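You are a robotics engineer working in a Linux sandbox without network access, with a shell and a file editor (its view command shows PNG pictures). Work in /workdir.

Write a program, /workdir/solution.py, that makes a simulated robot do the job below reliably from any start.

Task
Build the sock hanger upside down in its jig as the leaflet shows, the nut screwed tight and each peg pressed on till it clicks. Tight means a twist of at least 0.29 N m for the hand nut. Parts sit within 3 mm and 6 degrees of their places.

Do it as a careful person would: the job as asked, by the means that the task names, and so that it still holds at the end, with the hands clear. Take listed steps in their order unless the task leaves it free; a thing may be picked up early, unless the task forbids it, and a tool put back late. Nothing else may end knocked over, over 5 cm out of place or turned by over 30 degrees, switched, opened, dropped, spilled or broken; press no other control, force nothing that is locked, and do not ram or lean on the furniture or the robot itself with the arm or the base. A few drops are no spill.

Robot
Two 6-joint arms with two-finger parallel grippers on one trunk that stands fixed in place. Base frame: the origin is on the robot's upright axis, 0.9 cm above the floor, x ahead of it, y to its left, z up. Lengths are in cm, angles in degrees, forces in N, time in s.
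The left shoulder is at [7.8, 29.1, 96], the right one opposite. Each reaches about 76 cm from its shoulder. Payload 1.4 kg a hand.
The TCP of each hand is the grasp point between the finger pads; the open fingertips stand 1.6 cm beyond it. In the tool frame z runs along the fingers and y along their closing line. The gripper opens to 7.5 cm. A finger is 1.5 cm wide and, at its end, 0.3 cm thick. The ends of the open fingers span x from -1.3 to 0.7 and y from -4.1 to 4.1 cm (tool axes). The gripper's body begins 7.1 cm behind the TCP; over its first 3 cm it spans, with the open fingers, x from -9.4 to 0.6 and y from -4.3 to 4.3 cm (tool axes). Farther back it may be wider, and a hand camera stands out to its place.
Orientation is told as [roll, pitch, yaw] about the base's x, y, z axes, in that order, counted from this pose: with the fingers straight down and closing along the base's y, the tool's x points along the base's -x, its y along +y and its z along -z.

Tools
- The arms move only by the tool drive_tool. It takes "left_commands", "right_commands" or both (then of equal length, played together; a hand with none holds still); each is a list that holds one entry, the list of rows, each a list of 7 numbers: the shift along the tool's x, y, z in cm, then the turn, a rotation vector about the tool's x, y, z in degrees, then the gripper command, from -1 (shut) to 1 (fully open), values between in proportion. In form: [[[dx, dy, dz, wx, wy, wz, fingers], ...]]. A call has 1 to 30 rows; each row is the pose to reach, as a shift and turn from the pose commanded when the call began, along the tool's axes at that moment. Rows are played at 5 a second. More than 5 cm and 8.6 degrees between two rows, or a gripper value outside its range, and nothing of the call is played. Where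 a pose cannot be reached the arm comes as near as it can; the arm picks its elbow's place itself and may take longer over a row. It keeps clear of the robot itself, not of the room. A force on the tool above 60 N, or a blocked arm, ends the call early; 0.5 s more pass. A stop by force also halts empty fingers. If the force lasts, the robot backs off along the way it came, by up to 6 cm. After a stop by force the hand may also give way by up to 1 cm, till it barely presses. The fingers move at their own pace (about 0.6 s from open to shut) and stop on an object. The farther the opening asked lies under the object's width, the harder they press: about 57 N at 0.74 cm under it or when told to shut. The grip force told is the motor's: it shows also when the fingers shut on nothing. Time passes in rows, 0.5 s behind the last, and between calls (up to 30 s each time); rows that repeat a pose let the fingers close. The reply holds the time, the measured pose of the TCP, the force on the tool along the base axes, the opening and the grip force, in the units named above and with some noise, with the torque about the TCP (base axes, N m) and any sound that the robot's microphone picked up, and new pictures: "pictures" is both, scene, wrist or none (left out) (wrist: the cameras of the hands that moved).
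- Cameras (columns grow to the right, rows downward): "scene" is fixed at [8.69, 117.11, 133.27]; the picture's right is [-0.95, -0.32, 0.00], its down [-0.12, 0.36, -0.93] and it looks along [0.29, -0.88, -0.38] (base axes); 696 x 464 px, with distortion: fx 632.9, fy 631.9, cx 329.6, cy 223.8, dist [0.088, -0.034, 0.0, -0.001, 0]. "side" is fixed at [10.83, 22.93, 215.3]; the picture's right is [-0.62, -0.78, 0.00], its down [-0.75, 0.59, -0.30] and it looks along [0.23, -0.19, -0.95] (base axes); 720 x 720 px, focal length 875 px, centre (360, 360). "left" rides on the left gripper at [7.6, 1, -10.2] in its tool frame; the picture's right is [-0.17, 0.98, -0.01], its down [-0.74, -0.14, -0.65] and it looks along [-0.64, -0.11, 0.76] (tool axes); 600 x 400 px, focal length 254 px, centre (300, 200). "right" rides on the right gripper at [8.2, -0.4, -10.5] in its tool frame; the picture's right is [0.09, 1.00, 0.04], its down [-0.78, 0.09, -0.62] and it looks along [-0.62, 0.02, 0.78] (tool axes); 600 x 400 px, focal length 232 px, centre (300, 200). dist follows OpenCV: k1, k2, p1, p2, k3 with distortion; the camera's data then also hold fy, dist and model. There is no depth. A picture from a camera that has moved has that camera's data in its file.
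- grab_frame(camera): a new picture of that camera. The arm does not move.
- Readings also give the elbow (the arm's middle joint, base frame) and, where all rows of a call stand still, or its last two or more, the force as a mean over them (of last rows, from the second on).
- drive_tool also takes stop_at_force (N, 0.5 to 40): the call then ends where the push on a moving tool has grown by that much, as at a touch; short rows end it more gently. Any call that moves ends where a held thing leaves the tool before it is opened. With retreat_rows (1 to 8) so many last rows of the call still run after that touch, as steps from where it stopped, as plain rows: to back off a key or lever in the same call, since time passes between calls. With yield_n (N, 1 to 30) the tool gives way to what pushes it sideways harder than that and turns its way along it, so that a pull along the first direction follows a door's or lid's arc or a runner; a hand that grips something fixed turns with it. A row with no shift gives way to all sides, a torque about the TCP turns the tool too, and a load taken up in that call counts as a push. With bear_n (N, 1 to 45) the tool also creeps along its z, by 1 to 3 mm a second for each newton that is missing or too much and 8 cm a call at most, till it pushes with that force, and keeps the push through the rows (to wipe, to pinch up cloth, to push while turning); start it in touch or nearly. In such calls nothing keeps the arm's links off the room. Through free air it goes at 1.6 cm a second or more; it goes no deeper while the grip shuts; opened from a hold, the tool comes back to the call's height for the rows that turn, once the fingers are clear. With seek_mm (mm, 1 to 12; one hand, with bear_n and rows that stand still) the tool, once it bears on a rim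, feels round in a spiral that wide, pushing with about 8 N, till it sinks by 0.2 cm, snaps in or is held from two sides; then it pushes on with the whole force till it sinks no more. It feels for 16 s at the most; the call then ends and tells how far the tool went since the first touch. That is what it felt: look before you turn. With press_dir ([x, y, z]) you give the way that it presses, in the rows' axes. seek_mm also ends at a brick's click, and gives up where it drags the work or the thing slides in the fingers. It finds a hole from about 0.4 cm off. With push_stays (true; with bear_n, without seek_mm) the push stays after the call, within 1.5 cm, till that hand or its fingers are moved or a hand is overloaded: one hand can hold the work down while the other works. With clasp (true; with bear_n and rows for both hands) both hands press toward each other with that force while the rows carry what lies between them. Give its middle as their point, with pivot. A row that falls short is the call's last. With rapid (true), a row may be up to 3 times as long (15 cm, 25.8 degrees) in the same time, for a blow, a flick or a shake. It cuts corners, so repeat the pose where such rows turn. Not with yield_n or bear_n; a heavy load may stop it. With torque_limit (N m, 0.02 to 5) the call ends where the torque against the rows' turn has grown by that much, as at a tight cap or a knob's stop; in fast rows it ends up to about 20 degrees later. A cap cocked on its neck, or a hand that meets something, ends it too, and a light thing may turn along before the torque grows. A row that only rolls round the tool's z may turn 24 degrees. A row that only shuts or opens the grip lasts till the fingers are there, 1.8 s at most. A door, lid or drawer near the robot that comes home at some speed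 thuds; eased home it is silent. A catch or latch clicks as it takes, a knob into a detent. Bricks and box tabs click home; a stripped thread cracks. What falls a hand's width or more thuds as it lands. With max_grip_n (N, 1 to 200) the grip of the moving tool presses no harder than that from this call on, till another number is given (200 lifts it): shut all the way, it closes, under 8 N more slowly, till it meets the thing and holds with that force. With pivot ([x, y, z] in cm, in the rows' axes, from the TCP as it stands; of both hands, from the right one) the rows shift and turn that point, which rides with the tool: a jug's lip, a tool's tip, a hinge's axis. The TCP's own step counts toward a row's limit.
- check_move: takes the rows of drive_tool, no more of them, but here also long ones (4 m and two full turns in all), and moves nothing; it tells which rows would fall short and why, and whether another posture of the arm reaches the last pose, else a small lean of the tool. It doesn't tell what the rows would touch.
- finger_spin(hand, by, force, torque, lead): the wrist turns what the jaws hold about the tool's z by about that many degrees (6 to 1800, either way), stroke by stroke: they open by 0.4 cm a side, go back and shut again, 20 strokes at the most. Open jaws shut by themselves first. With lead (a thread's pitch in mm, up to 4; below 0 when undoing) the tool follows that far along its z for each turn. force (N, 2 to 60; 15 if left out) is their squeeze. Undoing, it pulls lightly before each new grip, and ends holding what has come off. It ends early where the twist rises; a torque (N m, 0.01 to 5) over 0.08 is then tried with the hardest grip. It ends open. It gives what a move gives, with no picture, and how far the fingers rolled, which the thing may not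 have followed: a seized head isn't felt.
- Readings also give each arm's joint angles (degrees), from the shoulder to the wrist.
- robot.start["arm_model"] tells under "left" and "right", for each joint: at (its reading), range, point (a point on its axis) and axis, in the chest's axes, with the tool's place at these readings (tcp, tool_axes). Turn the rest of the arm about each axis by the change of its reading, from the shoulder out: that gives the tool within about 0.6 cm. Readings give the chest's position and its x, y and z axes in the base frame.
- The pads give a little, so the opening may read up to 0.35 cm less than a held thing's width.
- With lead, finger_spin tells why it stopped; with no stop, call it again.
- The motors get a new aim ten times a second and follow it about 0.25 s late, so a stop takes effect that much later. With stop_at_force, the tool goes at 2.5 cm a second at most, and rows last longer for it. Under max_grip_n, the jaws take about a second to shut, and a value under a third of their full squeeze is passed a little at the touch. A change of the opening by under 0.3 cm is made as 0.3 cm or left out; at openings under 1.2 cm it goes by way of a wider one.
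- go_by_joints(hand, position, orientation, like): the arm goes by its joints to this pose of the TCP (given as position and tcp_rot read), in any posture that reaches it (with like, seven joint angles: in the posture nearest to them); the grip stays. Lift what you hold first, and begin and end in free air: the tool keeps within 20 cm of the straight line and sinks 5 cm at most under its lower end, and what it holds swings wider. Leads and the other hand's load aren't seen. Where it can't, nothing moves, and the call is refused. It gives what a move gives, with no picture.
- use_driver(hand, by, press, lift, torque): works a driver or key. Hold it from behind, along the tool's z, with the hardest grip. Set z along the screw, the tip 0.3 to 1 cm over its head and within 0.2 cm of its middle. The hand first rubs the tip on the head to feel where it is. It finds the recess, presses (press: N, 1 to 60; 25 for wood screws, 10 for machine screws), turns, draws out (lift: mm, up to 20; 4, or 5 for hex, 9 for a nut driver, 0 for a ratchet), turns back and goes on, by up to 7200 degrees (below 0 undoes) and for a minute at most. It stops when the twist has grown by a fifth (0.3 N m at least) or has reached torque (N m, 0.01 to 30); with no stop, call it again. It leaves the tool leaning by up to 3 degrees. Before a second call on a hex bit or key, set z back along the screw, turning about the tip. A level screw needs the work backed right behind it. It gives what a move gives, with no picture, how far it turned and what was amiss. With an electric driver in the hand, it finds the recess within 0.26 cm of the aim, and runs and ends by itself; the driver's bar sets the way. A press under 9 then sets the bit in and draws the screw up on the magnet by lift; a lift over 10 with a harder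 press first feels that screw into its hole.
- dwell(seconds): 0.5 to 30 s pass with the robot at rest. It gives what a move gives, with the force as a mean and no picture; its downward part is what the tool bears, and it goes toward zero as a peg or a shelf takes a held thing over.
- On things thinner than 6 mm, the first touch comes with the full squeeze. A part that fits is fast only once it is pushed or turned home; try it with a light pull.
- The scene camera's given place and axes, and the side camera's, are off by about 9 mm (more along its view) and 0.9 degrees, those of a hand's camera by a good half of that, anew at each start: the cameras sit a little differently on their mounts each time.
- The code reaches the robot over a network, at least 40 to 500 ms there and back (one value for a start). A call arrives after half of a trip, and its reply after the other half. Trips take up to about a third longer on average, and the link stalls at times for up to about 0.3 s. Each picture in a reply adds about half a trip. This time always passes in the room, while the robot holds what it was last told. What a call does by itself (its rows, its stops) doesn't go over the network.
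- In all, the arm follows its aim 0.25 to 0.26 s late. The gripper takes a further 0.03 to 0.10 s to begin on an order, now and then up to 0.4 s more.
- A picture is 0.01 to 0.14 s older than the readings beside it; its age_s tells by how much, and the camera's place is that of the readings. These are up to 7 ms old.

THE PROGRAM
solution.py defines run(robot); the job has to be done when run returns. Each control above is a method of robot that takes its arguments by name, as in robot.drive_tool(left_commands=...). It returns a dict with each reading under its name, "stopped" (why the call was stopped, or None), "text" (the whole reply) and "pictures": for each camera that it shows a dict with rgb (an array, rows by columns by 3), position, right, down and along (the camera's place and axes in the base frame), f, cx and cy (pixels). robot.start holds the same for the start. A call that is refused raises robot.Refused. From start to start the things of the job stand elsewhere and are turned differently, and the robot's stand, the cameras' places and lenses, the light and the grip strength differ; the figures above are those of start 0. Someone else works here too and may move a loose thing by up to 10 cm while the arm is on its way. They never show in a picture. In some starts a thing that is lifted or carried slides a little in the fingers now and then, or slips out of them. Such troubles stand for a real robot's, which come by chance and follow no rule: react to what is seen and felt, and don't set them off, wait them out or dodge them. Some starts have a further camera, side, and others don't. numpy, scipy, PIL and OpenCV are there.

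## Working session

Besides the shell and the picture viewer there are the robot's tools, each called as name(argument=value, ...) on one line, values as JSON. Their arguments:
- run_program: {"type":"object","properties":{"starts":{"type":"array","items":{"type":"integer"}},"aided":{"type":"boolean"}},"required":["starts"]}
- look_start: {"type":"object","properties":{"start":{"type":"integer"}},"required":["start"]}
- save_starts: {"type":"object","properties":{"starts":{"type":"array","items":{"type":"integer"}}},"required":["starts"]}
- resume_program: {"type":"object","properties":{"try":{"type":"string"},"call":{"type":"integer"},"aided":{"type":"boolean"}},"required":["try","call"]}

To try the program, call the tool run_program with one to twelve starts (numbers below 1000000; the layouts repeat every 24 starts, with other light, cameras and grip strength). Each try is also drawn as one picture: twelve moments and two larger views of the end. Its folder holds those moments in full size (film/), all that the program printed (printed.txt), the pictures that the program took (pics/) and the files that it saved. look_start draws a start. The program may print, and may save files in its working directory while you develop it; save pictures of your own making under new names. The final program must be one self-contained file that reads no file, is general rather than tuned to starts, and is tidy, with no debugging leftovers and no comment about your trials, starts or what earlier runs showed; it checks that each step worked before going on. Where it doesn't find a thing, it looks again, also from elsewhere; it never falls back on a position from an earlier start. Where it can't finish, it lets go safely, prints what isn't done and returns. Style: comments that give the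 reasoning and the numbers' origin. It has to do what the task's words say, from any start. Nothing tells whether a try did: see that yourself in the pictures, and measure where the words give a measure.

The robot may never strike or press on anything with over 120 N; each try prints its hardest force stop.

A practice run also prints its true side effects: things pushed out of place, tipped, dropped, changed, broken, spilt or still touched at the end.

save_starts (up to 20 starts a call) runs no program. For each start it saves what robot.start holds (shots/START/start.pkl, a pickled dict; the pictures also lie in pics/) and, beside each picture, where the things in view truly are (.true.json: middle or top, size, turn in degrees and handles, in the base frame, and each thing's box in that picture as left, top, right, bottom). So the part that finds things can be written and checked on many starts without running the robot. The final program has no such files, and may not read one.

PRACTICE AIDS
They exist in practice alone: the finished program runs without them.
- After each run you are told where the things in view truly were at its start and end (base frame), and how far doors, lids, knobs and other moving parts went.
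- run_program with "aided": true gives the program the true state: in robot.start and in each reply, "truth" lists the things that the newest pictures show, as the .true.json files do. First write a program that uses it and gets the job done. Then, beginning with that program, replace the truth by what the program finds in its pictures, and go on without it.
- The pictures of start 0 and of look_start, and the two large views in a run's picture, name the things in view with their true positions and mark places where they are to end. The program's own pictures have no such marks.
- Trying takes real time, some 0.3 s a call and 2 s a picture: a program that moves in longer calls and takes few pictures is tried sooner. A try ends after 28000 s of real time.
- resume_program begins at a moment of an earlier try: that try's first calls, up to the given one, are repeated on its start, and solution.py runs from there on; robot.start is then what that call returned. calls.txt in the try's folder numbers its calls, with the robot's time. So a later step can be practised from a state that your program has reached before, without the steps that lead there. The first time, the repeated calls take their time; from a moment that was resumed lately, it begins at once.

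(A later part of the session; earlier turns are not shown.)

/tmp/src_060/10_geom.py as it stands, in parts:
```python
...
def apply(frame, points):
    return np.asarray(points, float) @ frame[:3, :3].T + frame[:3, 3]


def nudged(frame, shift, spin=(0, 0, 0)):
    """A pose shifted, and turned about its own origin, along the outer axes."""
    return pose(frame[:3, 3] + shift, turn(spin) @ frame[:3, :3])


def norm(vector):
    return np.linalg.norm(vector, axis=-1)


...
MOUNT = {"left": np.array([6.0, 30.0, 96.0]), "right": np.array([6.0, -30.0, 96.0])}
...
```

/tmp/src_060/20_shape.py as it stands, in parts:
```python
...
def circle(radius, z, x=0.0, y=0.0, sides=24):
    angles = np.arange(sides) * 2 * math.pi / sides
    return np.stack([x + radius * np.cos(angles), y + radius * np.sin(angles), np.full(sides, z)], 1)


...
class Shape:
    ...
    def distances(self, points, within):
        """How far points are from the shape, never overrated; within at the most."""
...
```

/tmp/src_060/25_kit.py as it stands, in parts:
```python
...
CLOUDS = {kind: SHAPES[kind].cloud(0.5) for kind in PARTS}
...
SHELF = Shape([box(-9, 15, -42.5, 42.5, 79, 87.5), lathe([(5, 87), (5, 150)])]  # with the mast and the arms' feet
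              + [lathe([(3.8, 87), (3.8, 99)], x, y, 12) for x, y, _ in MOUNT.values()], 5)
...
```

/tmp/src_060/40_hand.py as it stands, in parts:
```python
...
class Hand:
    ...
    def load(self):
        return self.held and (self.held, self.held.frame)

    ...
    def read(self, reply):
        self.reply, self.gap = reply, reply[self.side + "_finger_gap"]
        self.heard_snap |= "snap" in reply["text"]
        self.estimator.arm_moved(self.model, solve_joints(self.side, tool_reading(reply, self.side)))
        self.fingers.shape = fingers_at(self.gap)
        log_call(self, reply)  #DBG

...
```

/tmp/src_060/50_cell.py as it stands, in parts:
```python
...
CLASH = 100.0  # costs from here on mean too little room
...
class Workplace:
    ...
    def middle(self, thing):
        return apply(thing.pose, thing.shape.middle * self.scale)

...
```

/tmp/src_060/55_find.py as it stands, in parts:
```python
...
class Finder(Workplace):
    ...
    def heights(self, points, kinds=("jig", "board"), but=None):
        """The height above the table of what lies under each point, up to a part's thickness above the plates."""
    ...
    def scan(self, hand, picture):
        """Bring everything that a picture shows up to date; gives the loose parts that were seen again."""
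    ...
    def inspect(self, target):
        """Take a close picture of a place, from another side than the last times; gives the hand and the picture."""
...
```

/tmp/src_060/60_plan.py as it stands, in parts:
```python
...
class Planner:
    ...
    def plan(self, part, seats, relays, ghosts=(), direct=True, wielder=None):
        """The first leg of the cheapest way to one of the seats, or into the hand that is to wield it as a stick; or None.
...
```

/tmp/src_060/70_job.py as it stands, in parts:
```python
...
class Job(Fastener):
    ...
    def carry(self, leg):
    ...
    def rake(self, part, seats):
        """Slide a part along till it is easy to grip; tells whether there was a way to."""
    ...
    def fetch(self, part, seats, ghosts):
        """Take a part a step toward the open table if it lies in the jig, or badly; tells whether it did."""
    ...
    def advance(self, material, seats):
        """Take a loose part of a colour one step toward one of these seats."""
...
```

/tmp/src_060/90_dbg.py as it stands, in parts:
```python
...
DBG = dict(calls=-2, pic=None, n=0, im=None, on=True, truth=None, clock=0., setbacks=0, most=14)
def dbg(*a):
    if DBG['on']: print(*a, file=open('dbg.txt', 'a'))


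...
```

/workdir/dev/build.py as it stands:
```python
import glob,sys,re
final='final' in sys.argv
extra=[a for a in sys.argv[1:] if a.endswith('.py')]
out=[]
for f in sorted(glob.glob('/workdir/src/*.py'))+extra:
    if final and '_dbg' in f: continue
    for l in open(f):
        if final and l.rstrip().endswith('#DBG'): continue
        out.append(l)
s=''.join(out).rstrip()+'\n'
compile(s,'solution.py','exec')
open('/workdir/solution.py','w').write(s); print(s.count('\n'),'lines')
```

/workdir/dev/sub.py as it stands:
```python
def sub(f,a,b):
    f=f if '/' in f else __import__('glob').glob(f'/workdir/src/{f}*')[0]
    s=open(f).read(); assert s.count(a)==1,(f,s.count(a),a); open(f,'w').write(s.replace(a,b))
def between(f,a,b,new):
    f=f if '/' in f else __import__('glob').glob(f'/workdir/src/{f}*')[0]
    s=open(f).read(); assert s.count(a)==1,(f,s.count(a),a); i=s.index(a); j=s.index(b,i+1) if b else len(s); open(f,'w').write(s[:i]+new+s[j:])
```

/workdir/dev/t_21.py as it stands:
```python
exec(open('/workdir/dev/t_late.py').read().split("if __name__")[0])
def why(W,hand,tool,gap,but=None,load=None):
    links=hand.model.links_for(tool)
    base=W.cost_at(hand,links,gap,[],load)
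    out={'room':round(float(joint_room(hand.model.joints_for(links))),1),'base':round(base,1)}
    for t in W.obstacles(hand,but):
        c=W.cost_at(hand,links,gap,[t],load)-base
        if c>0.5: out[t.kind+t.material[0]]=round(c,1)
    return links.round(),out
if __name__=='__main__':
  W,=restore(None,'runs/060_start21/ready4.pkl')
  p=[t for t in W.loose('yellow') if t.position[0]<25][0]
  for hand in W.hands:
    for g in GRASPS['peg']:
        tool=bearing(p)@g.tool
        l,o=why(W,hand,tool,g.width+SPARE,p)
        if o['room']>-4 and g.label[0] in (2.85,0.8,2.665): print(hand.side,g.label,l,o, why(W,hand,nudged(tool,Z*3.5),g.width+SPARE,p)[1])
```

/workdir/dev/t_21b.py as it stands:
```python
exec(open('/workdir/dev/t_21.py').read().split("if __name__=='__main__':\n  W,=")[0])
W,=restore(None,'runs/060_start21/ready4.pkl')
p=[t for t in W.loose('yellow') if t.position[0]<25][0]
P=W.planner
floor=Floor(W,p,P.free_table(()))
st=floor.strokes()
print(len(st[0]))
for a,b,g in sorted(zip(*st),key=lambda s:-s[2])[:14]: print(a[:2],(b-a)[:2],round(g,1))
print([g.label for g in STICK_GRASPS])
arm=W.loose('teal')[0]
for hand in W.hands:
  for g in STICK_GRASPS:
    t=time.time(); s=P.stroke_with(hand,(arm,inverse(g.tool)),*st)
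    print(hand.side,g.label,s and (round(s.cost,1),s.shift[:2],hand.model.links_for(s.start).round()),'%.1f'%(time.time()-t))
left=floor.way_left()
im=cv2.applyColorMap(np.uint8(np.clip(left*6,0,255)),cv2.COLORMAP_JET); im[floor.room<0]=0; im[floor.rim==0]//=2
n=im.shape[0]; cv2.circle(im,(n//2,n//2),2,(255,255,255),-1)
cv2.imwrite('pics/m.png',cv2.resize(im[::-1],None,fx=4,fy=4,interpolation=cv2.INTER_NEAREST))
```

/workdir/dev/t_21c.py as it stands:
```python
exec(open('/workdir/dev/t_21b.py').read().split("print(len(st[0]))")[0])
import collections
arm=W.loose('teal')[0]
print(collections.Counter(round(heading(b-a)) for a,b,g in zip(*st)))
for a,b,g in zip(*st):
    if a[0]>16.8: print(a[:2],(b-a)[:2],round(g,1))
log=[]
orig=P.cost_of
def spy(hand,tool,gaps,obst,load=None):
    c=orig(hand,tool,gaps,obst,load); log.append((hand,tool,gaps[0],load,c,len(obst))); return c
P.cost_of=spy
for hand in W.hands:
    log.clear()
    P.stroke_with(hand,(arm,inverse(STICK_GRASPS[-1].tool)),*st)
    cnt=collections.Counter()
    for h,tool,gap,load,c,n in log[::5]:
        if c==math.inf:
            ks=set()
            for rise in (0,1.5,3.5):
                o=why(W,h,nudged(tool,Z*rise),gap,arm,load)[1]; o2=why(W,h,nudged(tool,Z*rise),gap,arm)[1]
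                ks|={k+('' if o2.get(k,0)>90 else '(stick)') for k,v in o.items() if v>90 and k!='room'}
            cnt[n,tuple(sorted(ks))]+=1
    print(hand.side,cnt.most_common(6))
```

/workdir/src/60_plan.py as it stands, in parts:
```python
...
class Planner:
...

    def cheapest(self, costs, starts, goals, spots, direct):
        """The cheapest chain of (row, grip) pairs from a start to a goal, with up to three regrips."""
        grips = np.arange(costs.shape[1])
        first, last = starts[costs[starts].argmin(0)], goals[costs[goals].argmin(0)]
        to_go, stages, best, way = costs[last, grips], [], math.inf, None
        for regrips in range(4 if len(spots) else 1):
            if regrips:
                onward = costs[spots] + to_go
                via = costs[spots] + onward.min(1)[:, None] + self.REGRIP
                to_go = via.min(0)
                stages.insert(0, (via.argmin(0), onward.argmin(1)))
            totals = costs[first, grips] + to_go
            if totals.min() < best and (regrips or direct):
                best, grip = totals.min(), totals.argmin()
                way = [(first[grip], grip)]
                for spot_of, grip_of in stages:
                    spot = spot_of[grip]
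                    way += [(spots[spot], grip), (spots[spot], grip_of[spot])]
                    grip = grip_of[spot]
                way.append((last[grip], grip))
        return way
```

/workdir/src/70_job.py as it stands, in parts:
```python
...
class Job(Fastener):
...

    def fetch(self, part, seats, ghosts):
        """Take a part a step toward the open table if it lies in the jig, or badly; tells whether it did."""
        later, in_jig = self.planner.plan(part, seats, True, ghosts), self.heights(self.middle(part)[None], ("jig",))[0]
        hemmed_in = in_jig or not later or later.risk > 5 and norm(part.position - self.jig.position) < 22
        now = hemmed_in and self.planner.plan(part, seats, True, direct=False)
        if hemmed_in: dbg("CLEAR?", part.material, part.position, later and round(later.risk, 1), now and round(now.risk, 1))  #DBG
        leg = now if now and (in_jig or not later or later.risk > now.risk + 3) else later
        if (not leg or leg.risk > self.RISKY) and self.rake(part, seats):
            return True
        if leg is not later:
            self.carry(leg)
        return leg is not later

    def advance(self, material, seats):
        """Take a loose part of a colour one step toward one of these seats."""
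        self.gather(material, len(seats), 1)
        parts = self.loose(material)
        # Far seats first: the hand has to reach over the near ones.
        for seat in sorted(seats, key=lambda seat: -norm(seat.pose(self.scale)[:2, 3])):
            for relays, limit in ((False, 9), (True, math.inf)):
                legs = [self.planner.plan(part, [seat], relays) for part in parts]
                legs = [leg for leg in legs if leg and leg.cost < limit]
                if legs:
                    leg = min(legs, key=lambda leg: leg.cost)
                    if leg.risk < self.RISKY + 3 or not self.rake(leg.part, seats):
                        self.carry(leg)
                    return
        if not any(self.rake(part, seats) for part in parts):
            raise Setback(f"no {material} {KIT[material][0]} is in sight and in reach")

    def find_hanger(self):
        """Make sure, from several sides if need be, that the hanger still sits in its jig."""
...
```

```bash
cd /workdir; python - <<'E'
exec(open('/workdir/dev/sub.py').read())
between('62','''        skin = np.vstack([hand.body''','''        unchecked, dislike, obstacles = np.ones''','''        skin = np.vstack([hand.body[::12, :3], hand.FINGER_POINTS[::15, :3], *(apply(load[1], CLOUDS["arm"][::9]) if load else ())])
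        for frames, rise in ((tools[0], 4), (tools[0], 0.5), (tools[1], 0.5)):
            close = (costs < 8) & (frames[..., 0, 3] < 28)  # a quick sieve: so close to the robot, most poses clash with its shelf
            points = np.einsum("nij,pj->npi", frames[close, :3, :3], skin) + frames[close, None, :3, 3] + Z * rise
            costs[close] += CLASH * (SHELF.distances(points.reshape(-1, 3), 2).reshape(points.shape[:2]) < 1.8).any(1)
''')
E
python dev/t_21b.py | tail -8; python dev/t_21c.py | tail -2
```

```text
left (-4.2, 0.22, 180, -32) (-3.2, array([0.52, 2.95]), array([-62.,  38.,   1.,  26., -38.,  27.])) 3.4
left (-4.2, 0.22, 180, -24) (-3.1, array([0.52, 2.95]), array([-56.,  37.,  13.,   6., -54.,  24.])) 2.4
left (3.6, 0.22, 0, -32) (-3.2, array([0.52, 2.95]), array([-63.,  38.,   2.,  24., -38.,  27.])) 2.4
left (3.6, 0.22, 0, -24) (-3.2, array([0.52, 2.95]), array([-60.,  38.,   7.,  15., -45.,  25.])) 2.3
right (-4.2, 0.22, 180, -32) (-3.3, array([0.52, 2.95]), array([ 21.,   5.,  51.,  33.,  52., -63.])) 2.7
right (-4.2, 0.22, 180, -24) (-3.2, array([0.52, 2.95]), array([ 25.,   5.,  51.,  28.,  52., -57.])) 2.5
right (3.6, 0.22, 0, -32) (-3.2, array([0.52, 2.95]), array([ 29.,   2.,  52.,  28.,  43., -52.])) 2.5
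right (3.6, 0.22, 0, -24) (-3.1, array([0.52, 2.95]), array([ 22.,  -3.,  62.,  11.,  49., -38.])) 2.6
left [((6, ('jigw',)), 2), ((20, ('base', 'shelfd')), 1), ((20, ('base',)), 1)]
right [((20, ('jigw(stick)', 'shelfd(stick)')), 1)]
```

```bash
cd /workdir; python - <<'E'
exec(open('/workdir/dev/sub.py').read())
between('70','''    def fetch(self''','''    def advance(''','''    def fetch(self, part, seats, ghosts):
        """Take a part a step toward the open table if it lies in the jig, or badly; tells whether it did."""
        later, in_jig = self.planner.sure_plan(part, seats, ghosts), self.heights(self.middle(part)[None], ("jig",))[0]
        hemmed_in = in_jig or not later or later.risk > 5 and norm(part.position - self.jig.position) < 22
        now = hemmed_in and self.planner.plan(part, seats, True, direct=False)
        if hemmed_in: dbg("CLEAR?", part.material, part.position, later and round(later.risk, 1), now and round(now.risk, 1))  #DBG
        leg = now if now and (in_jig or not later or later.risk > now.risk + 3) else later
        if (not leg or leg.risk > self.RISKY) and self.rake(part, seats):
            return True
        if leg is not later:
            self.carry(leg)
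        return leg is not later

''')
sub('70','''        if not any(self.rake(part, seats) for part in parts):
''','''        if not any(self.rake(part, seats) for part in parts):
            for part in parts:
                self.scan(*self.inspect(self.middle(part)))
''')
sub('60','''    def cheapest(self''','''    def sure_plan(self, part, seats, ghosts):
        """The plan for a part once the hanger stands; none if it lies so far out that a centimetre's error would foil it."""
        frame, legs = part.frame, []
        far = min(norm((part.position - mount)[:2]) for mount in MOUNT.values()) > 54
        for shift in (0, *circle(1, 0, sides=3)[:3 * far]):
            part.frame = nudged(frame, shift)
            legs.append(all(legs) and self.plan(part, seats, True, ghosts))
        part.frame = frame
        return legs[0] if all(legs) else None

    def cheapest(self''')
E
cat dev/ready.py; python dev/build.py dev/ready.py; cat dev/brief.py
```

```text
def run(robot):
    job = Job(robot)
    try:
        job.persist(job.survey); job.persist(job.take_stock)
        for k in range(12):
            try:
                if job.make_ready(): break
            except job.troubles as e:
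                dbg('SETBACK', e); job.recover()
            checkpoint(job, 'ready%d' % k)
    finally:
        flush_pic()
2971 lines
"""brief.py RUN START : one line per leg"""
import sys,re,glob
f=glob.glob(f'/workdir/runs/*{sys.argv[1]}_start{sys.argv[2]}/dbg.txt')[0]
t=0;cur=None;out=[];v=0
def flush():
    global cur
    if cur: out.append('%4d v%-4d %s |%s'%(cur[0],cur[3],cur[1],''.join(cur[2])))
    cur=None
for l in open(f):
    m=re.match(r'   \. t(\d+)',l)
    if m: t=int(m.group(1))
    if m and cur:
        for w,c in (('thud',' THUD'),('left the tool',' LEFT'),('crack',' CRACK')):
            if w in l: cur[2].append(c)
    m=re.match(r'      v(\d+)',l)
    if m: v=int(m.group(1))
    s=re.sub(r'\s+',' ',l).strip()
    if l.startswith('PICK'):
        flush(); m=re.match(r'PICK (?:standing )?\w+ (\w+) (\w)\w+ \((\S+), \S+ (\S+), (\S+)\) \((\S+), (\S+)\) \[ ?(\S+) (\S+) .*cost (\S+) (\w+)',s)
        g=m.groups(); cur=[t,'%s %s x%.1f y%s t%s s%s/%s (%.0f,%.0f) c%s %s'%(g[0],g[1],float(g[2]),*g[3:7],float(g[7]),float(g[8]),g[9],g[10]),[],v]
    elif l.startswith(('TIGHTEN','RAKE','PUSH','RIGHT','PRESS','CHECK')): flush(); cur=[t,s[:70],[],v]
    elif l.startswith(('STOCK','CLEAR')): flush(); out.append('%4d '%t+s[:60 if l[0]=='C' else 12])
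    elif l.startswith('SETBACK'):
        if cur: cur[2].append(' !'+s[8:70]); flush()
        else: out.append('%4d v%d !'%(t,v)+s[8:70])
    elif cur:
        w=s.split(' ')[0]
        c={'hover':'h','land':'l','sink':'s','lower':'w','stroke':'o','CONFIRM':'C','TIGHT':'T','pull':'U','pressed':'p','firm':'f','unpressed':'-'}.get(w)
        if c: cur[2].append(c)
        if w=='press' and s.endswith('True'): cur[2].append('(%s)'%s.split()[1])
        if w=='laid': cur[2].append(s.split()[1][0])
flush(); print('\n'.join(out))
```

run_program(starts=[21,85], aided=true)

```text
start 21: the program ran to its end; ended at 474 s after 160 calls; force stops 0; side effects: none; picture: runs/061_start21/film.png
truly, at the start (base frame, cm): hanger arm middle [34.0, 13.3, 74.9], turned 66.0 degrees; hanger arm middle [24.8, -7.2, 74.9], turned -99.0 degrees; hanger arm middle [37.1, 7.8, 74.9], turned -100.0 degrees; hanger arm middle [59.2, 0.6, 74.9], turned 16.0 degrees; clamp disc middle [47.0, 1.1, 74.3], turned -174.0 degrees; swivel peg middle [31.0, -29.3, 75.5], turned -94.0 degrees; swivel peg middle [41.4, -36.8, 74.6], turned -101.0 degrees; swivel peg middle [18.7, -17.8, 74.6], turned -161.0 degrees; swivel peg middle [18.9, -32.4, 74.6], turned -12.0 degrees; swivel peg middle [53.4, -32.5, 74.6], turned -159.0 degrees; swivel peg middle [38.3, -29.2, 75.5], turned 155.0 degrees; swivel peg middle [44.9, -57.7, 74.6], turned 179.0 degrees; swivel peg middle [53.9, -10.8, 74.6], turned -86.0 degrees; hand nut middle [45.6, -20.7, 76.1], turned 73.0 degrees; swivel peg middle [50.2, -37.9, 74.6], turned -18.0 degrees; hanger hub middle [37.0, -18.9, 79.8], turned -100.0 degrees
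truly, at the end (base frame, cm): hanger arm middle [48.8, 15.4, 74.9], turned -121.0 degrees; hanger arm middle [24.8, -7.2, 74.9], turned -99.0 degrees; hanger arm middle [37.1, 7.8, 74.9], turned -100.0 degrees; hanger arm middle [59.2, 0.6, 74.9], turned 16.0 degrees; clamp disc middle [47.0, 1.1, 74.3], turned -174.0 degrees; swivel peg middle [47.2, -48.9, 74.6], turned -121.0 degrees; swivel peg middle [41.4, -36.8, 74.6], turned -101.0 degrees; swivel peg middle [22.4, 2.9, 74.6], turned 164.0 degrees; swivel peg middle [19.9, -36.5, 74.6], turned 9.0 degrees; swivel peg middle [53.4, -32.5, 74.6], turned -159.0 degrees; swivel peg middle [31.2, -63.8, 74.6], turned 149.0 degrees; swivel peg middle [44.9, -57.7, 74.6], turned 179.0 degrees; swivel peg middle [53.9, -10.8, 74.6], turned -86.0 degrees; hand nut middle [39.2, -63.9, 75.1], turned 26.0 degrees; swivel peg middle [50.2, -37.9, 74.6], turned -18.0 degrees; pin board middle [31.1, -47.7, 74.6], turned -132.0 degrees

start 85: the program ran to its end; ended at 298 s after 119 calls; force stops 0; side effects: none; picture: runs/061_start85/film.png
truly, at the start (base frame, cm): hanger arm middle [41.4, 24.6, 75.5], turned -57.0 degrees; hanger arm middle [22.7, 19.9, 75.5], turned -42.0 degrees; hanger arm middle [31.1, 24.3, 75.5], turned -61.0 degrees; hanger arm middle [50.4, 34.0, 75.5], turned 91.0 degrees; clamp disc middle [58.4, 19.7, 74.9], turned -55.0 degrees; swivel peg middle [30.2, 0.0, 75.7], turned -114.0 degrees; swivel peg middle [76.3, -21.4, 75.2], turned 170.0 degrees; swivel peg middle [42.8, -19.1, 75.2], turned 146.0 degrees; swivel peg middle [39.6, -5.7, 76.2], turned 167.0 degrees; swivel peg middle [44.9, -27.2, 75.2], turned 54.0 degrees; swivel peg middle [59.5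, -6.5, 76.2], turned -67.0 degrees; swivel peg middle [49.0, -35.4, 75.2], turned 132.0 degrees; swivel peg middle [39.1, -18.1, 75.2], turned -114.0 degrees; hand nut middle [62.9, -35.8, 75.8], turned -84.0 degrees; swivel peg middle [65.8, 0.6, 75.2], turned 40.0 degrees; hanger hub middle [47.0, 1.1, 80.6], turned -59.0 degrees
truly, at the end (base frame, cm): hanger arm middle [41.4, 24.6, 75.5], turned -57.0 degrees; hanger arm middle [28.7, 16.0, 75.5], turned -30.0 degrees; hanger arm middle [31.1, 24.3, 75.5], turned -61.0 degrees; hanger arm middle [50.4, 34.0, 75.5], turned 91.0 degrees; clamp disc middle [58.4, 19.7, 74.9], turned -55.0 degrees; swivel peg middle [30.2, 0.0, 75.7], turned -114.0 degrees; swivel peg middle [69.8, -27.9, 75.2], turned -133.0 degrees; swivel peg middle [42.8, -19.1, 75.2], turned 146.0 degrees; swivel peg middle [40.3, 40.6, 75.2], turned 120.0 degrees; swivel peg middle [44.9, -27.2, 75.2], turned 54.0 degrees; swivel peg middle [56.6, -39.8, 75.2], turned 179.0 degrees; swivel peg middle [49.0, -35.4, 75.2], turned 132.0 degrees; swivel peg middle [39.1, -18.1, 75.2], turned -114.0 degrees; hand nut middle [62.9, -35.8, 75.8], turned -84.0 degrees; swivel peg middle [32.9, 39.2, 75.2], turned 28.0 degrees; hanger hub middle [47.0, 1.1, 80.6], turned -59.0 degrees
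```

```bash
cd /workdir; python dev/brief.py 061 21 | cut -c1-150; python dev/build.py final; python dev/unused.py; cp solution.py /tmp/final_062.py
```

```text
  81 STOCK 0.997 
  81 CLEAR? dark [ 45.84 -20.46 74.56] 0.8 0.8
  81 v200  dark r x0.0 y0 t12 s15/0 (46,-20) c7.8 relay |T
 103 CLEAR? yellow [ 21.13 -16.88 74.62] None None
 103 v205  RAKE? yellow [ 18.62 -17.76 73.75] [('l', -1.7, array([0.5, 3. ]), Non |
 103 v205  teal l x3.6 y0 t-24 s0/0 (34,14) c1.6 relay |
 138 v208  RAKE? yellow [ 18.63 -17.8 73.82] [('l', -5.3, array([1.5, 8.5]), None |
 167 v213  RAKE? yellow [ 18.76 -10.86 73.8 ] [('l', -6.0, array([1.5, 8.5]), Non |
 205 v217  RAKE? yellow [19.74 -3.7 73.82] [('l', -13.0, array([4.3, 7.4]), None) |T
 268 CLEAR? yellow [ 31.09 -27.05 75.65] 1.4 0.7
 268 v223  yellow r x2.9 y0 t12 s0/0 (31,-27) c9.4 relay |T
 295 CLEAR? blue [ 40.92 -30.25 75.5 ] 11.4 4.0
 295 v228  blue r x3.7 y180 t12 s10/0 (41,-30) c13.8 relay |T
 327 v233  RAKE? blue [ 19.25 -32.45 73.88] [('l', 0.3, array([ 1.5, -2.6]), 2),  |
 327 v233  teal l x3.6 y0 t-24 s0/0 (48,16) c1.8 relay |
 352 v236  RAKE? blue [ 19.24 -32.44 73.89] [('l', -1.6, array([ 1.5, -2.6]), Non |
 416 v242  RAKE? blue [ 19.31 -33.4 73.9 ] [('l', -0.2, array([ 2.7, -4.7]), None |T
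2785 lines
once: ['run']
attrs never read set()
undefined set()
longest [132, 133, 134, 135, 135, 135, 136, 136, 138, 143, 144, 149] 22
```

run_program(starts=[44,45,46,47,109,110,91,96,97,98])

```text
start 44: the program ran to its end; ended at 2268 s after 1246 calls; force stops 1, the hardest at 60 N; side effects: none; picture: runs/062_start44/film.png
truly, at the start (base frame, cm): hanger arm middle [43.9, 23.1, 74.5], turned -104.0 degrees; hanger arm middle [43.5, 37.7, 74.5], turned 142.0 degrees; hanger arm middle [53.2, 15.9, 74.5], turned -170.0 degrees; hanger arm middle [66.4, 29.1, 74.5], turned -2.0 degrees; clamp disc middle [67.8, 16.5, 73.9], turned -2.0 degrees; swivel peg middle [57.1, -39.9, 74.2], turned -69.0 degrees; swivel peg middle [33.8, -12.7, 74.2], turned 74.0 degrees; swivel peg middle [33.4, -38.0, 74.6], turned -121.0 degrees; swivel peg middle [64.5, -9.9, 74.2], turned -163.0 degrees; swivel peg middle [46.4, -11.3, 75.1], turned -169.0 degrees; swivel peg middle [47.5, -26.0, 74.2], turned -80.0 degrees; swivel peg middle [49.4, -31.9, 74.2], turned 54.0 degrees; swivel peg middle [56.6, -17.4, 74.2], turned 129.0 degrees; hand nut middle [50.4, -19.3, 74.7], turned -119.0 degrees; swivel peg middle [42.4, -32.4, 75.0], turned -34.0 degrees; pin board middle [36.3, -28.7, 74.3], turned -97.0 degrees
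truly, at the end (base frame, cm): hanger arm middle [58.1, 4.1, 82.1], turned 38.0 degrees; hanger arm middle [45.8, 5.8, 82.1], turned 127.0 degrees; hanger arm middle [44.3, -6.7, 82.1], turned -141.0 degrees; hanger arm middle [56.6, -8.2, 82.1], turned -52.0 degrees; clamp disc middle [51.2, -1.2, 82.6], turned 5.0 degrees; swivel peg middle [44.9, -6.2, 84.8], turned -166.0 degrees; swivel peg middle [42.3, 10.5, 84.8], turned -174.0 degrees; swivel peg middle [57.5, 3.7, 84.8], turned -172.0 degrees; swivel peg middle [60.2, -12.8, 84.8], turned 99.0 degrees; swivel peg middle [46.3, 5.2, 84.8], turned 152.0 degrees; swivel peg middle [62.7, 7.7, 84.8], turned -97.0 degrees; swivel peg middle [56.1, -7.6, 84.8], turned -140.0 degrees; swivel peg middle [39.8, -10.4, 84.8], turned -125.0 degrees; hand nut middle [51.1, -1.2, 84.3], turned 101.0 degrees; swivel peg middle [51.1, -1.2, 87.2], turned 171.0 degrees; pin board middle [36.3, -28.7, 74.3], turned -97.0 degrees
The sock hanger is built: the nut is tight and every peg is home.

start 45: the program ran to its end; ended at 2822 s after 1256 calls; force stops 2, the hardest at 60 N; side effects: none; picture: runs/062_start45/film.png
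truly, at the start (base frame, cm): hanger arm middle [34.0, 13.3, 74.9], turned 66.0 degrees; hanger arm middle [24.8, -7.2, 74.9], turned -99.0 degrees; hanger arm middle [37.1, 7.8, 74.9], turned -100.0 degrees; hanger arm middle [59.2, 0.6, 74.9], turned 16.0 degrees; clamp disc middle [47.0, 1.1, 74.3], turned -174.0 degrees; swivel peg middle [31.0, -29.3, 75.5], turned -94.0 degrees; swivel peg middle [41.4, -36.7, 74.6], turned -101.0 degrees; swivel peg middle [18.6, -17.8, 74.6], turned -161.0 degrees; swivel peg middle [18.8, -32.3, 74.6], turned -12.0 degrees; swivel peg middle [53.4, -32.5, 74.6], turned -159.0 degrees; swivel peg middle [38.3, -29.2, 75.5], turned 155.0 degrees; swivel peg middle [45.0, -57.7, 74.6], turned 179.0 degrees; swivel peg middle [54.6, -10.4, 74.6], turned -92.0 degrees; hand nut middle [45.6, -20.7, 76.1], turned 73.0 degrees; swivel peg middle [50.2, -37.9, 74.6], turned -18.0 degrees; hanger hub middle [37.0, -18.9, 79.8], turned -100.0 degrees
truly, at the end (base frame, cm): hanger arm middle [29.7, -24.1, 82.5], turned -144.0 degrees; hanger arm middle [31.9, -11.6, 82.5], turned 125.0 degrees; hanger arm middle [42.2, -26.2, 82.5], turned -54.0 degrees; hanger arm middle [44.3, -13.8, 82.5], turned 35.0 degrees; clamp disc middle [37.0, -19.0, 83.0], turned -140.0 degrees; swivel peg middle [41.7, -25.6, 85.3], turned -86.0 degrees; swivel peg middle [45.7, -31.0, 85.3], turned -141.0 degrees; swivel peg middle [32.3, -12.2, 85.3], turned 51.0 degrees; swivel peg middle [28.5, -6.7, 85.3], turned -113.0 degrees; swivel peg middle [30.3, -23.7, 85.3], turned -84.0 degrees; swivel peg middle [49.1, -10.3, 85.3], turned -85.0 degrees; swivel peg middle [43.7, -14.2, 85.3], turned 130.0 degrees; swivel peg middle [24.9, -27.6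, 85.3], turned -84.0 degrees; hand nut middle [37.0, -18.9, 84.8], turned 156.0 degrees; swivel peg middle [37.0, -19.0, 87.8], turned 95.0 degrees; pin board middle [31.4, -46.8, 74.6], turned -111.0 degrees
The sock hanger is built: the nut is tight and every peg is home.

start 46: the program ran to its end; ended at 1871 s after 1156 calls; force stops 0; side effects: none; picture: runs/062_start46/film.png
truly, at the start (base frame, cm): hanger arm middle [53.9, 12.9, 76.0], turned 104.0 degrees; hanger arm middle [32.7, 7.6, 76.0], turned -91.0 degrees; hanger arm middle [27.5, 5.9, 76.0], turned -94.0 degrees; hanger arm middle [45.0, 3.3, 76.0], turned -95.0 degrees; clamp disc middle [55.5, -5.2, 75.4], turned 42.0 degrees; swivel peg middle [34.4, -9.4, 76.7], turned -94.0 degrees; swivel peg middle [21.4, -55.2, 75.7], turned -42.0 degrees; swivel peg middle [18.0, -54.7, 75.7], turned -41.0 degrees; swivel peg middle [20.4, -6.6, 75.7], turned 157.0 degrees; swivel peg middle [28.3, -59.5, 75.7], turned 18.0 degrees; swivel peg middle [46.3, -17.8, 76.7], turned -133.0 degrees; swivel peg middle [20.9, -17.6, 75.7], turned -115.0 degrees; swivel peg middle [52.4, -31.8, 76.2], turned -106.0 degrees; hand nut middle [41.8, -34.3, 76.3], turned -94.0 degrees; swivel peg middle [29.0, -19.7, 76.7], turned 121.0 degrees; pin board middle [30.1, -43.6, 75.8], turned -94.0 degrees
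truly, at the end (base frame, cm): hanger arm middle [32.1, -11.1, 83.9], turned 129.0 degrees; hanger arm middle [30.8, -23.9, 83.9], turned -141.0 degrees; hanger arm middle [44.9, -12.4, 83.9], turned 40.0 degrees; hanger arm middle [43.8, -25.2, 83.9], turned -49.0 degrees; clamp disc middle [37.9, -18.1, 84.4], turned 57.0 degrees; swivel peg middle [44.3, -12.9, 86.7], turned -168.0 degrees; swivel peg middle [26.1, -27.7, 86.7], turned -111.0 degrees; swivel peg middle [31.4, -23.4, 86.7], turned -81.0 degrees; swivel peg middle [49.6, -8.5, 86.7], turned 113.0 degrees; swivel peg middle [43.3, -24.6, 86.7], turned -139.0 degrees; swivel peg middle [47.7, -29.9, 86.7], turned -154.0 degrees; swivel peg middle [32.6, -11.7, 86.7], turned 144.0 degrees; swivel peg middle [28.2, -6.4, 86.7], turned -167.0 degrees; hand nut middle [37.9, -18.2, 86.2], turned 112.0 degrees; swivel peg middle [37.9, -18.2, 89.3], turned -95.0 degrees; pin board middle [30.1, -43.6, 75.8], turned -94.0 degrees
The sock hanger is built: the nut is tight and every peg is home.

start 47: the program ran to its end; ended at 1365 s after 816 calls; force stops 0; side effects: none; picture: runs/062_start47/film.png
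truly, at the start (base frame, cm): hanger arm middle [33.3, 7.5, 74.3], turned -118.0 degrees; hanger arm middle [42.5, 9.1, 74.3], turned -86.0 degrees; hanger arm middle [47.8, 6.0, 74.3], turned -94.0 degrees; hanger arm middle [59.5, 9.8, 74.3], turned 20.0 degrees; clamp disc middle [58.6, -4.2, 73.7], turned -57.0 degrees; swivel peg middle [37.5, -54.5, 74.9], turned -30.0 degrees; swivel peg middle [31.8, -38.3, 74.5], turned 73.0 degrees; swivel peg middle [37.8, -62.7, 74.0], turned 33.0 degrees; swivel peg middle [65.9, -27.1, 74.0], turned -120.0 degrees; swivel peg middle [36.2, -41.2, 74.8], turned -93.0 degrees; swivel peg middle [18.1, -52.8, 74.0], turned -45.0 degrees; swivel peg middle [51.9, -21.1, 75.0], turned -94.0 degrees; swivel peg middle [34.7, -18.7, 75.0], turned -115.0 degrees; hand nut middle [43.7, -38.0, 74.5], turned -154.0 degrees; swivel peg middle [23.1, -35.6, 74.0], turned 121.0 degrees; hanger hub middle [43.7, -22.1, 79.3], turned -104.0 degrees
truly, at the end (base frame, cm): hanger arm middle [48.6, -29.8, 82.1], turned -57.0 degrees; hanger arm middle [51.5, -17.3, 82.1], turned 33.0 degrees; hanger arm middle [35.7, -26.6, 82.1], turned -152.0 degrees; hanger arm middle [39.2, -14.1, 82.1], turned 118.0 degrees; clamp disc middle [43.7, -22.1, 82.6], turned 0.0 degrees; swivel peg middle [39.6, -14.8, 85.0], turned 119.0 degrees; swivel peg middle [36.4, -8.9, 85.0], turned 163.0 degrees; swivel peg middle [36.4, -26.2, 85.0], turned -91.0 degrees; swivel peg middle [30.4, -29.5, 85.0], turned -117.0 degrees; swivel peg middle [48.1, -29.2, 85.0], turned -153.0 degrees; swivel peg middle [51.9, -34.9, 85.0], turned -162.0 degrees; swivel peg middle [50.8, -17.7, 85.0], turned 124.0 degrees; swivel peg middle [56.6, -14.0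, 85.0], turned -102.0 degrees; hand nut middle [43.7, -22.1, 84.4], turned -176.0 degrees; swivel peg middle [43.7, -22.2, 87.5], turned -107.0 degrees; pin board middle [33.3, -48.4, 74.1], turned -106.0 degrees
The sock hanger is built: the nut is tight and every peg is home.

start 109: the program ran to its end; ended at 2111 s after 1170 calls; force stops 0; side effects: none; picture: runs/062_start109/film.png
truly, at the start (base frame, cm): hanger arm middle [41.4, 24.6, 75.5], turned -57.0 degrees; hanger arm middle [22.7, 19.9, 75.5], turned -42.0 degrees; hanger arm middle [31.1, 24.3, 75.5], turned -61.0 degrees; hanger arm middle [50.4, 34.0, 75.5], turned 91.0 degrees; clamp disc middle [58.4, 19.7, 74.9], turned -55.0 degrees; swivel peg middle [28.8, 0.6, 75.2], turned 173.0 degrees; swivel peg middle [76.5, -21.4, 75.2], turned 170.0 degrees; swivel peg middle [42.8, -19.1, 75.2], turned 146.0 degrees; swivel peg middle [39.6, -5.7, 76.2], turned 167.0 degrees; swivel peg middle [44.9, -27.2, 75.2], turned 54.0 degrees; swivel peg middle [59.5, -6.5, 76.2], turned -67.0 degrees; swivel peg middle [49.0, -35.4, 75.2], turned 132.0 degrees; swivel peg middle [39.1, -18.1, 75.2], turned -114.0 degrees; hand nut middle [62.9, -35.8, 75.8], turned -84.0 degrees; swivel peg middle [65.6, 0.2, 75.2], turned 45.0 degrees; hanger hub middle [47.0, 1.1, 80.6], turned -59.0 degrees
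truly, at the end (base frame, cm): hanger arm middle [55.9, -1.2, 83.5], turned -15.0 degrees; hanger arm middle [44.6, -7.7, 83.5], turned -105.0 degrees; hanger arm middle [49.6, 9.9, 83.5], turned 73.0 degrees; hanger arm middle [38.2, 3.5, 83.5], turned 165.0 degrees; clamp disc middle [47.0, 1.1, 84.0], turned -65.0 degrees; swivel peg middle [49.4, 9.1, 86.4], turned -91.0 degrees; swivel peg middle [43.0, -13.6, 86.3], turned -84.0 degrees; swivel peg middle [39.0, 3.3, 86.3], turned 150.0 degrees; swivel peg middle [61.8, -2.8, 86.4], turned 106.0 degrees; swivel peg middle [55.1, -1.0, 86.3], turned -119.0 degrees; swivel peg middle [51.4, 15.8, 86.3], turned -169.0 degrees; swivel peg middle [44.8, -6.9, 86.3], turned -79.0 degrees; swivel peg middle [32.3, 5.2, 86.3], turned -56.0 degrees; hand nut middle [47.0, 1.1, 85.8], turned -60.0 degrees; swivel peg middle [47.0, 1.1, 88.9], turned 34.0 degrees
The sock hanger is built: the nut is tight and every peg is home.

start 110: the simulator could not run this start; take another

start 91: the program ran to its end; ended at 1769 s after 984 calls; force stops 0; side effects: none; picture: runs/062_start91/film.png
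truly, at the start (base frame, cm): hanger arm middle [32.6, 22.7, 75.4], turned 95.0 degrees; hanger arm middle [46.2, 28.3, 75.4], turned -88.0 degrees; hanger arm middle [61.1, 14.7, 75.4], turned -87.0 degrees; hanger arm middle [54.6, 18.1, 75.4], turned -114.0 degrees; clamp disc middle [67.7, -2.1, 74.7], turned -115.0 degrees; swivel peg middle [33.2, -19.1, 75.0], turned 132.0 degrees; swivel peg middle [30.2, 1.6, 75.0], turned 168.0 degrees; swivel peg middle [52.9, -44.6, 75.0], turned -115.0 degrees; swivel peg middle [40.5, -8.8, 76.0], turned 49.0 degrees; swivel peg middle [60.0, -27.3, 75.0], turned -159.0 degrees; swivel peg middle [61.2, -20.7, 75.0], turned -135.0 degrees; swivel peg middle [40.7, -31.7, 75.9], turned 165.0 degrees; swivel peg middle [50.8, 3.4, 76.0], turned 27.0 degrees; hand nut middle [66.9, -9.6, 75.6], turned -96.0 degrees; swivel peg middle [59.7, -32.7, 75.0], turned 24.0 degrees; pin board middle [43.4, -35.6, 75.1], turned -77.0 degrees
truly, at the end (base frame, cm): hanger arm middle [55.4, 0.8, 83.0], turned 41.0 degrees; hanger arm middle [54.7, -11.8, 83.0], turned -48.0 degrees; hanger arm middle [42.8, 1.6, 83.0], turned 131.0 degrees; hanger arm middle [42.1, -11.2, 83.0], turned -138.0 degrees; clamp disc middle [48.8, -5.1, 83.5], turned 20.0 degrees; swivel peg middle [54.2, -11.2, 85.8], turned 161.0 degrees; swivel peg middle [59.9, 4.7, 85.8], turned 161.0 degrees; swivel peg middle [43.3, 1.0, 85.8], turned 59.0 degrees; swivel peg middle [58.7, -16.2, 85.8], turned -94.0 degrees; swivel peg middle [54.8, 0.3, 85.8], turned 144.0 degrees; swivel peg middle [38.9, 6.1, 85.8], turned 162.0 degrees; swivel peg middle [42.6, -10.7, 85.8], turned 132.0 degrees; swivel peg middle [37.6, -15.1, 85.8], turned -168.0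 degrees; hand nut middle [48.7, -5.2, 85.3], turned -164.0 degrees; swivel peg middle [48.7, -5.2, 88.3], turned 176.0 degrees; pin board middle [43.5, -35.6, 75.1], turned -77.0 degrees
The sock hanger is built: the nut is tight and every peg is home.

start 96: the program ran to its end; ended at 1876 s after 1027 calls; force stops 0; side effects: none; picture: runs/062_start96/film.png
truly, at the start (base frame, cm): hanger arm middle [39.3, 27.4, 74.2], turned -47.0 degrees; hanger arm middle [51.4, 42.1, 74.2], turned -179.0 degrees; hanger arm middle [33.2, 12.1, 74.2], turned -73.0 degrees; hanger arm middle [55.2, 35.7, 74.2], turned 12.0 degrees; clamp disc middle [51.4, 25.2, 73.5], turned 0.0 degrees; swivel peg middle [40.8, -18.9, 73.9], turned 146.0 degrees; swivel peg middle [57.6, -10.0, 73.9], turned -135.0 degrees; swivel peg middle [40.0, -7.2, 74.7], turned -171.0 degrees; swivel peg middle [60.0, 6.3, 74.8], turned 89.0 degrees; swivel peg middle [59.2, 12.0, 74.8], turned -152.0 degrees; swivel peg middle [48.1, -3.0, 74.8], turned 61.0 degrees; swivel peg middle [49.9, -38.0, 73.9], turned -145.0 degrees; swivel peg middle [65.8, -28.4, 73.9], turned -114.0 degrees; hand nut middle [36.3, -21.0, 74.4], turned -131.0 degrees; swivel peg middle [39.2, -11.9, 73.9], turned -96.0 degrees; hanger hub middle [51.3, 6.6, 79.1], turned -82.0 degrees
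truly, at the end (base frame, cm): hanger arm middle [56.9, 13.7, 81.9], turned 52.0 degrees; hanger arm middle [44.2, 12.1, 81.9], turned 144.0 degrees; hanger arm middle [58.5, 1.2, 81.9], turned -38.0 degrees; hanger arm middle [45.9, -0.4, 81.9], turned -128.0 degrees; clamp disc middle [51.3, 6.7, 82.4], turned 80.0 degrees; swivel peg middle [57.9, 1.7, 84.7], turned -141.0 degrees; swivel peg middle [42.2, -5.1, 84.7], turned -67.0 degrees; swivel peg middle [44.8, 11.6, 84.7], turned 142.0 degrees; swivel peg middle [60.5, 18.4, 84.7], turned 140.0 degrees; swivel peg middle [56.4, 13.1, 84.7], turned 96.0 degrees; swivel peg middle [63.2, -2.5, 84.7], turned -156.0 degrees; swivel peg middle [46.3, 0.2, 84.7], turned 142.0 degrees; swivel peg middle [39.4, 15.6, 84.7], turned 171.0 degrees; hand nut middle [51.4, 6.7, 84.1], turned -128.0 degrees; swivel peg middle [51.4, 6.7, 87.1], turned -175.0 degrees
The sock hanger is built: the nut is tight and every peg is home.

start 97: the program ran to its end; ended at 1480 s after 835 calls; force stops 0; side effects: none; picture: runs/062_start97/film.png
truly, at the start (base frame, cm): hanger arm middle [47.1, 7.4, 75.4], turned -170.0 degrees; hanger arm middle [66.1, 11.6, 75.4], turned 134.0 degrees; hanger arm middle [38.2, 17.1, 75.4], turned -74.0 degrees; hanger arm middle [64.8, 21.1, 75.4], turned 15.0 degrees; clamp disc middle [46.2, 17.2, 74.8], turned 146.0 degrees; swivel peg middle [52.9, -38.6, 76.0], turned -130.0 degrees; swivel peg middle [34.9, -39.9, 75.1], turned 57.0 degrees; swivel peg middle [63.2, -38.9, 75.1], turned 106.0 degrees; swivel peg middle [50.9, -54.4, 75.1], turned 52.0 degrees; swivel peg middle [52.5, -18.6, 76.1], turned -133.0 degrees; swivel peg middle [43.8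, -49.8, 75.1], turned 167.0 degrees; swivel peg middle [42.4, -32.3, 76.0], turned 163.0 degrees; swivel peg middle [34.4, -51.3, 75.1], turned 88.0 degrees; hand nut middle [34.2, -25.4, 75.7], turned -96.0 degrees; swivel peg middle [60.1, -29.7, 75.1], turned -86.0 degrees; pin board middle [47.8, -35.7, 75.2], turned -85.0 degrees
truly, at the end (base frame, cm): hanger arm middle [43.9, -16.1, 83.6], turned -133.0 degrees; hanger arm middle [43.4, -2.8, 83.6], turned 136.0 degrees; hanger arm middle [57.2, -15.6, 83.6], turned -43.0 degrees; hanger arm middle [56.7, -2.5, 83.6], turned 45.0 degrees; clamp disc middle [50.3, -9.2, 84.1], turned -127.0 degrees; swivel peg middle [56.2, -3.1, 86.5], turned -164.0 degrees; swivel peg middle [61.8, -19.9, 86.5], turned -162.0 degrees; swivel peg middle [44.0, -3.4, 86.5], turned 138.0 degrees; swivel peg middle [38.9, 1.5, 86.5], turned -164.0 degrees; swivel peg middle [44.4, -15.5, 86.5], turned 122.0 degrees; swivel peg middle [39.6, -20.7, 86.5], turned -89.0 degrees; swivel peg middle [56.6, -15.1, 86.5], turned -100.0 degrees; swivel peg middle [61.2, 2.0, 86.5], turned 177.0 degrees; hand nut middle [50.3, -9.3, 85.9], turned 61.0 degrees; swivel peg middle [50.2, -9.3, 89.1], turned -86.0 degrees; pin board middle [47.8, -35.7, 75.2], turned -85.0 degrees
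The sock hanger is built: the nut is tight and every peg is home.

start 98: the program ran to its end; ended at 1395 s after 831 calls; force stops 0; side effects: none; picture: runs/062_start98/film.png
truly, at the start (base frame, cm): hanger arm middle [56.2, 8.6, 75.4], turned -97.0 degrees; hanger arm middle [23.4, 19.0, 75.4], turned -70.0 degrees; hanger arm middle [42.6, 24.7, 75.4], turned -167.0 degrees; hanger arm middle [36.9, 19.2, 75.4], turned -163.0 degrees; clamp disc middle [30.3, 26.6, 74.8], turned -9.0 degrees; swivel peg middle [39.8, -6.6, 76.1], turned -179.0 degrees; swivel peg middle [41.3, 13.0, 76.1], turned 177.0 degrees; swivel peg middle [29.1, -1.4, 76.1], turned -69.0 degrees; swivel peg middle [54.0, -25.2, 75.1], turned -11.0 degrees; swivel peg middle [38.7, -39.0, 75.1], turned 133.0 degrees; swivel peg middle [57.8, -33.8, 75.1], turned 7.0 degrees; swivel peg middle [46.4, -6.8, 76.1], turned -40.0 degrees; swivel peg middle [55.1, -11.6, 75.1], turned 15.0 degrees; hand nut middle [57.0, -2.4, 75.7], turned -128.0 degrees; swivel peg middle [23.9, 5.6, 75.1], turned -114.0 degrees; pin board middle [39.2, -24.0, 75.2], turned -85.0 degrees
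truly, at the end (base frame, cm): hanger arm middle [34.0, 8.8, 82.8], turned 141.0 degrees; hanger arm middle [47.2, -2.4, 82.8], turned -41.0 degrees; hanger arm middle [46.4, 9.8, 82.8], turned 48.0 degrees; hanger arm middle [35.2, -3.4, 82.8], turned -129.0 degrees; clamp disc middle [40.7, 3.2, 83.3], turned 53.0 degrees; swivel peg middle [35.7, -2.8, 85.5], turned -54.0 degrees; swivel peg middle [50.2, 14.0, 85.5], turned 138.0 degrees; swivel peg middle [45.9, 9.2, 85.6], turned 121.0 degrees; swivel peg middle [51.5, -6.2, 85.5], turned -161.0 degrees; swivel peg middle [46.7, -1.9, 85.5], turned -82.0 degrees; swivel peg middle [29.6, 12.4, 85.6], turned -100.0 degrees; swivel peg middle [34.6, 8.3, 85.5], turned 165.0 degrees; swivel peg middle [31.6, -7.9, 85.5], turned -55.0 degrees; hand nut middle [40.7, 3.3, 85.0], turned 131.0 degrees; swivel peg middle [40.7, 3.3, 87.9], turned 108.0 degrees; pin board middle [39.2, -24.0, 75.2], turned -85.0 degrees
The sock hanger is built: the nut is tight and every peg is home.
```

```bash
cd /workdir; ls runs/062_start110 2>&1 | head; tail -3 runs/062_start110/calls.txt 2>/dev/null | cut -c1-200; for s in 44 45; do grep -n -i "stop" runs/062_start$s/calls.txt | cut -c1-250 | head -5; done; head -3 runs/062_start45/calls.txt | cut -c1-250; cat dev/p.py
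```

```text
pics
printed.txt
solution.py
1 1.5 s drive_tool
2 4.5 s drive_tool
3 6.4 s drive_tool
import sys,glob,cv2,numpy as np
run,st=sys.argv[1].split('_'); cols=int(sys.argv[2]); k=float(sys.argv[3]); idx=[]
F=sorted(glob.glob(f'/workdir/runs/{run}_start{st}/pics/*.png'),key=lambda f:(int(f.split('/')[-1].split('_')[0]),f))
for a in sys.argv[4:]:
    idx+= list(range(*map(int,a.split(':')))) if ':' in a else [int(a)]
ims=[]
for i in idx:
    for f in F[i:i+1]:
        im=cv2.resize(cv2.imread(f),(int(600*k),int(400*k)),interpolation=cv2.INTER_AREA if k<1 else cv2.INTER_CUBIC)
        cv2.putText(im,'%d: '%i+f.split('/')[-1][:-4].replace('right','r').replace('left','l'),(3,im.shape[0]-5),0,0.45,(0,255,255),1); ims.append(im)
while len(ims)%cols: ims.append(ims[0]*0)
cv2.imwrite('/workdir/pics/'+__import__('os').environ.get('OUT','m')+'.png',np.vstack([np.hstack(ims[i:i+cols]) for i in range(0,len(ims),cols)]))
```

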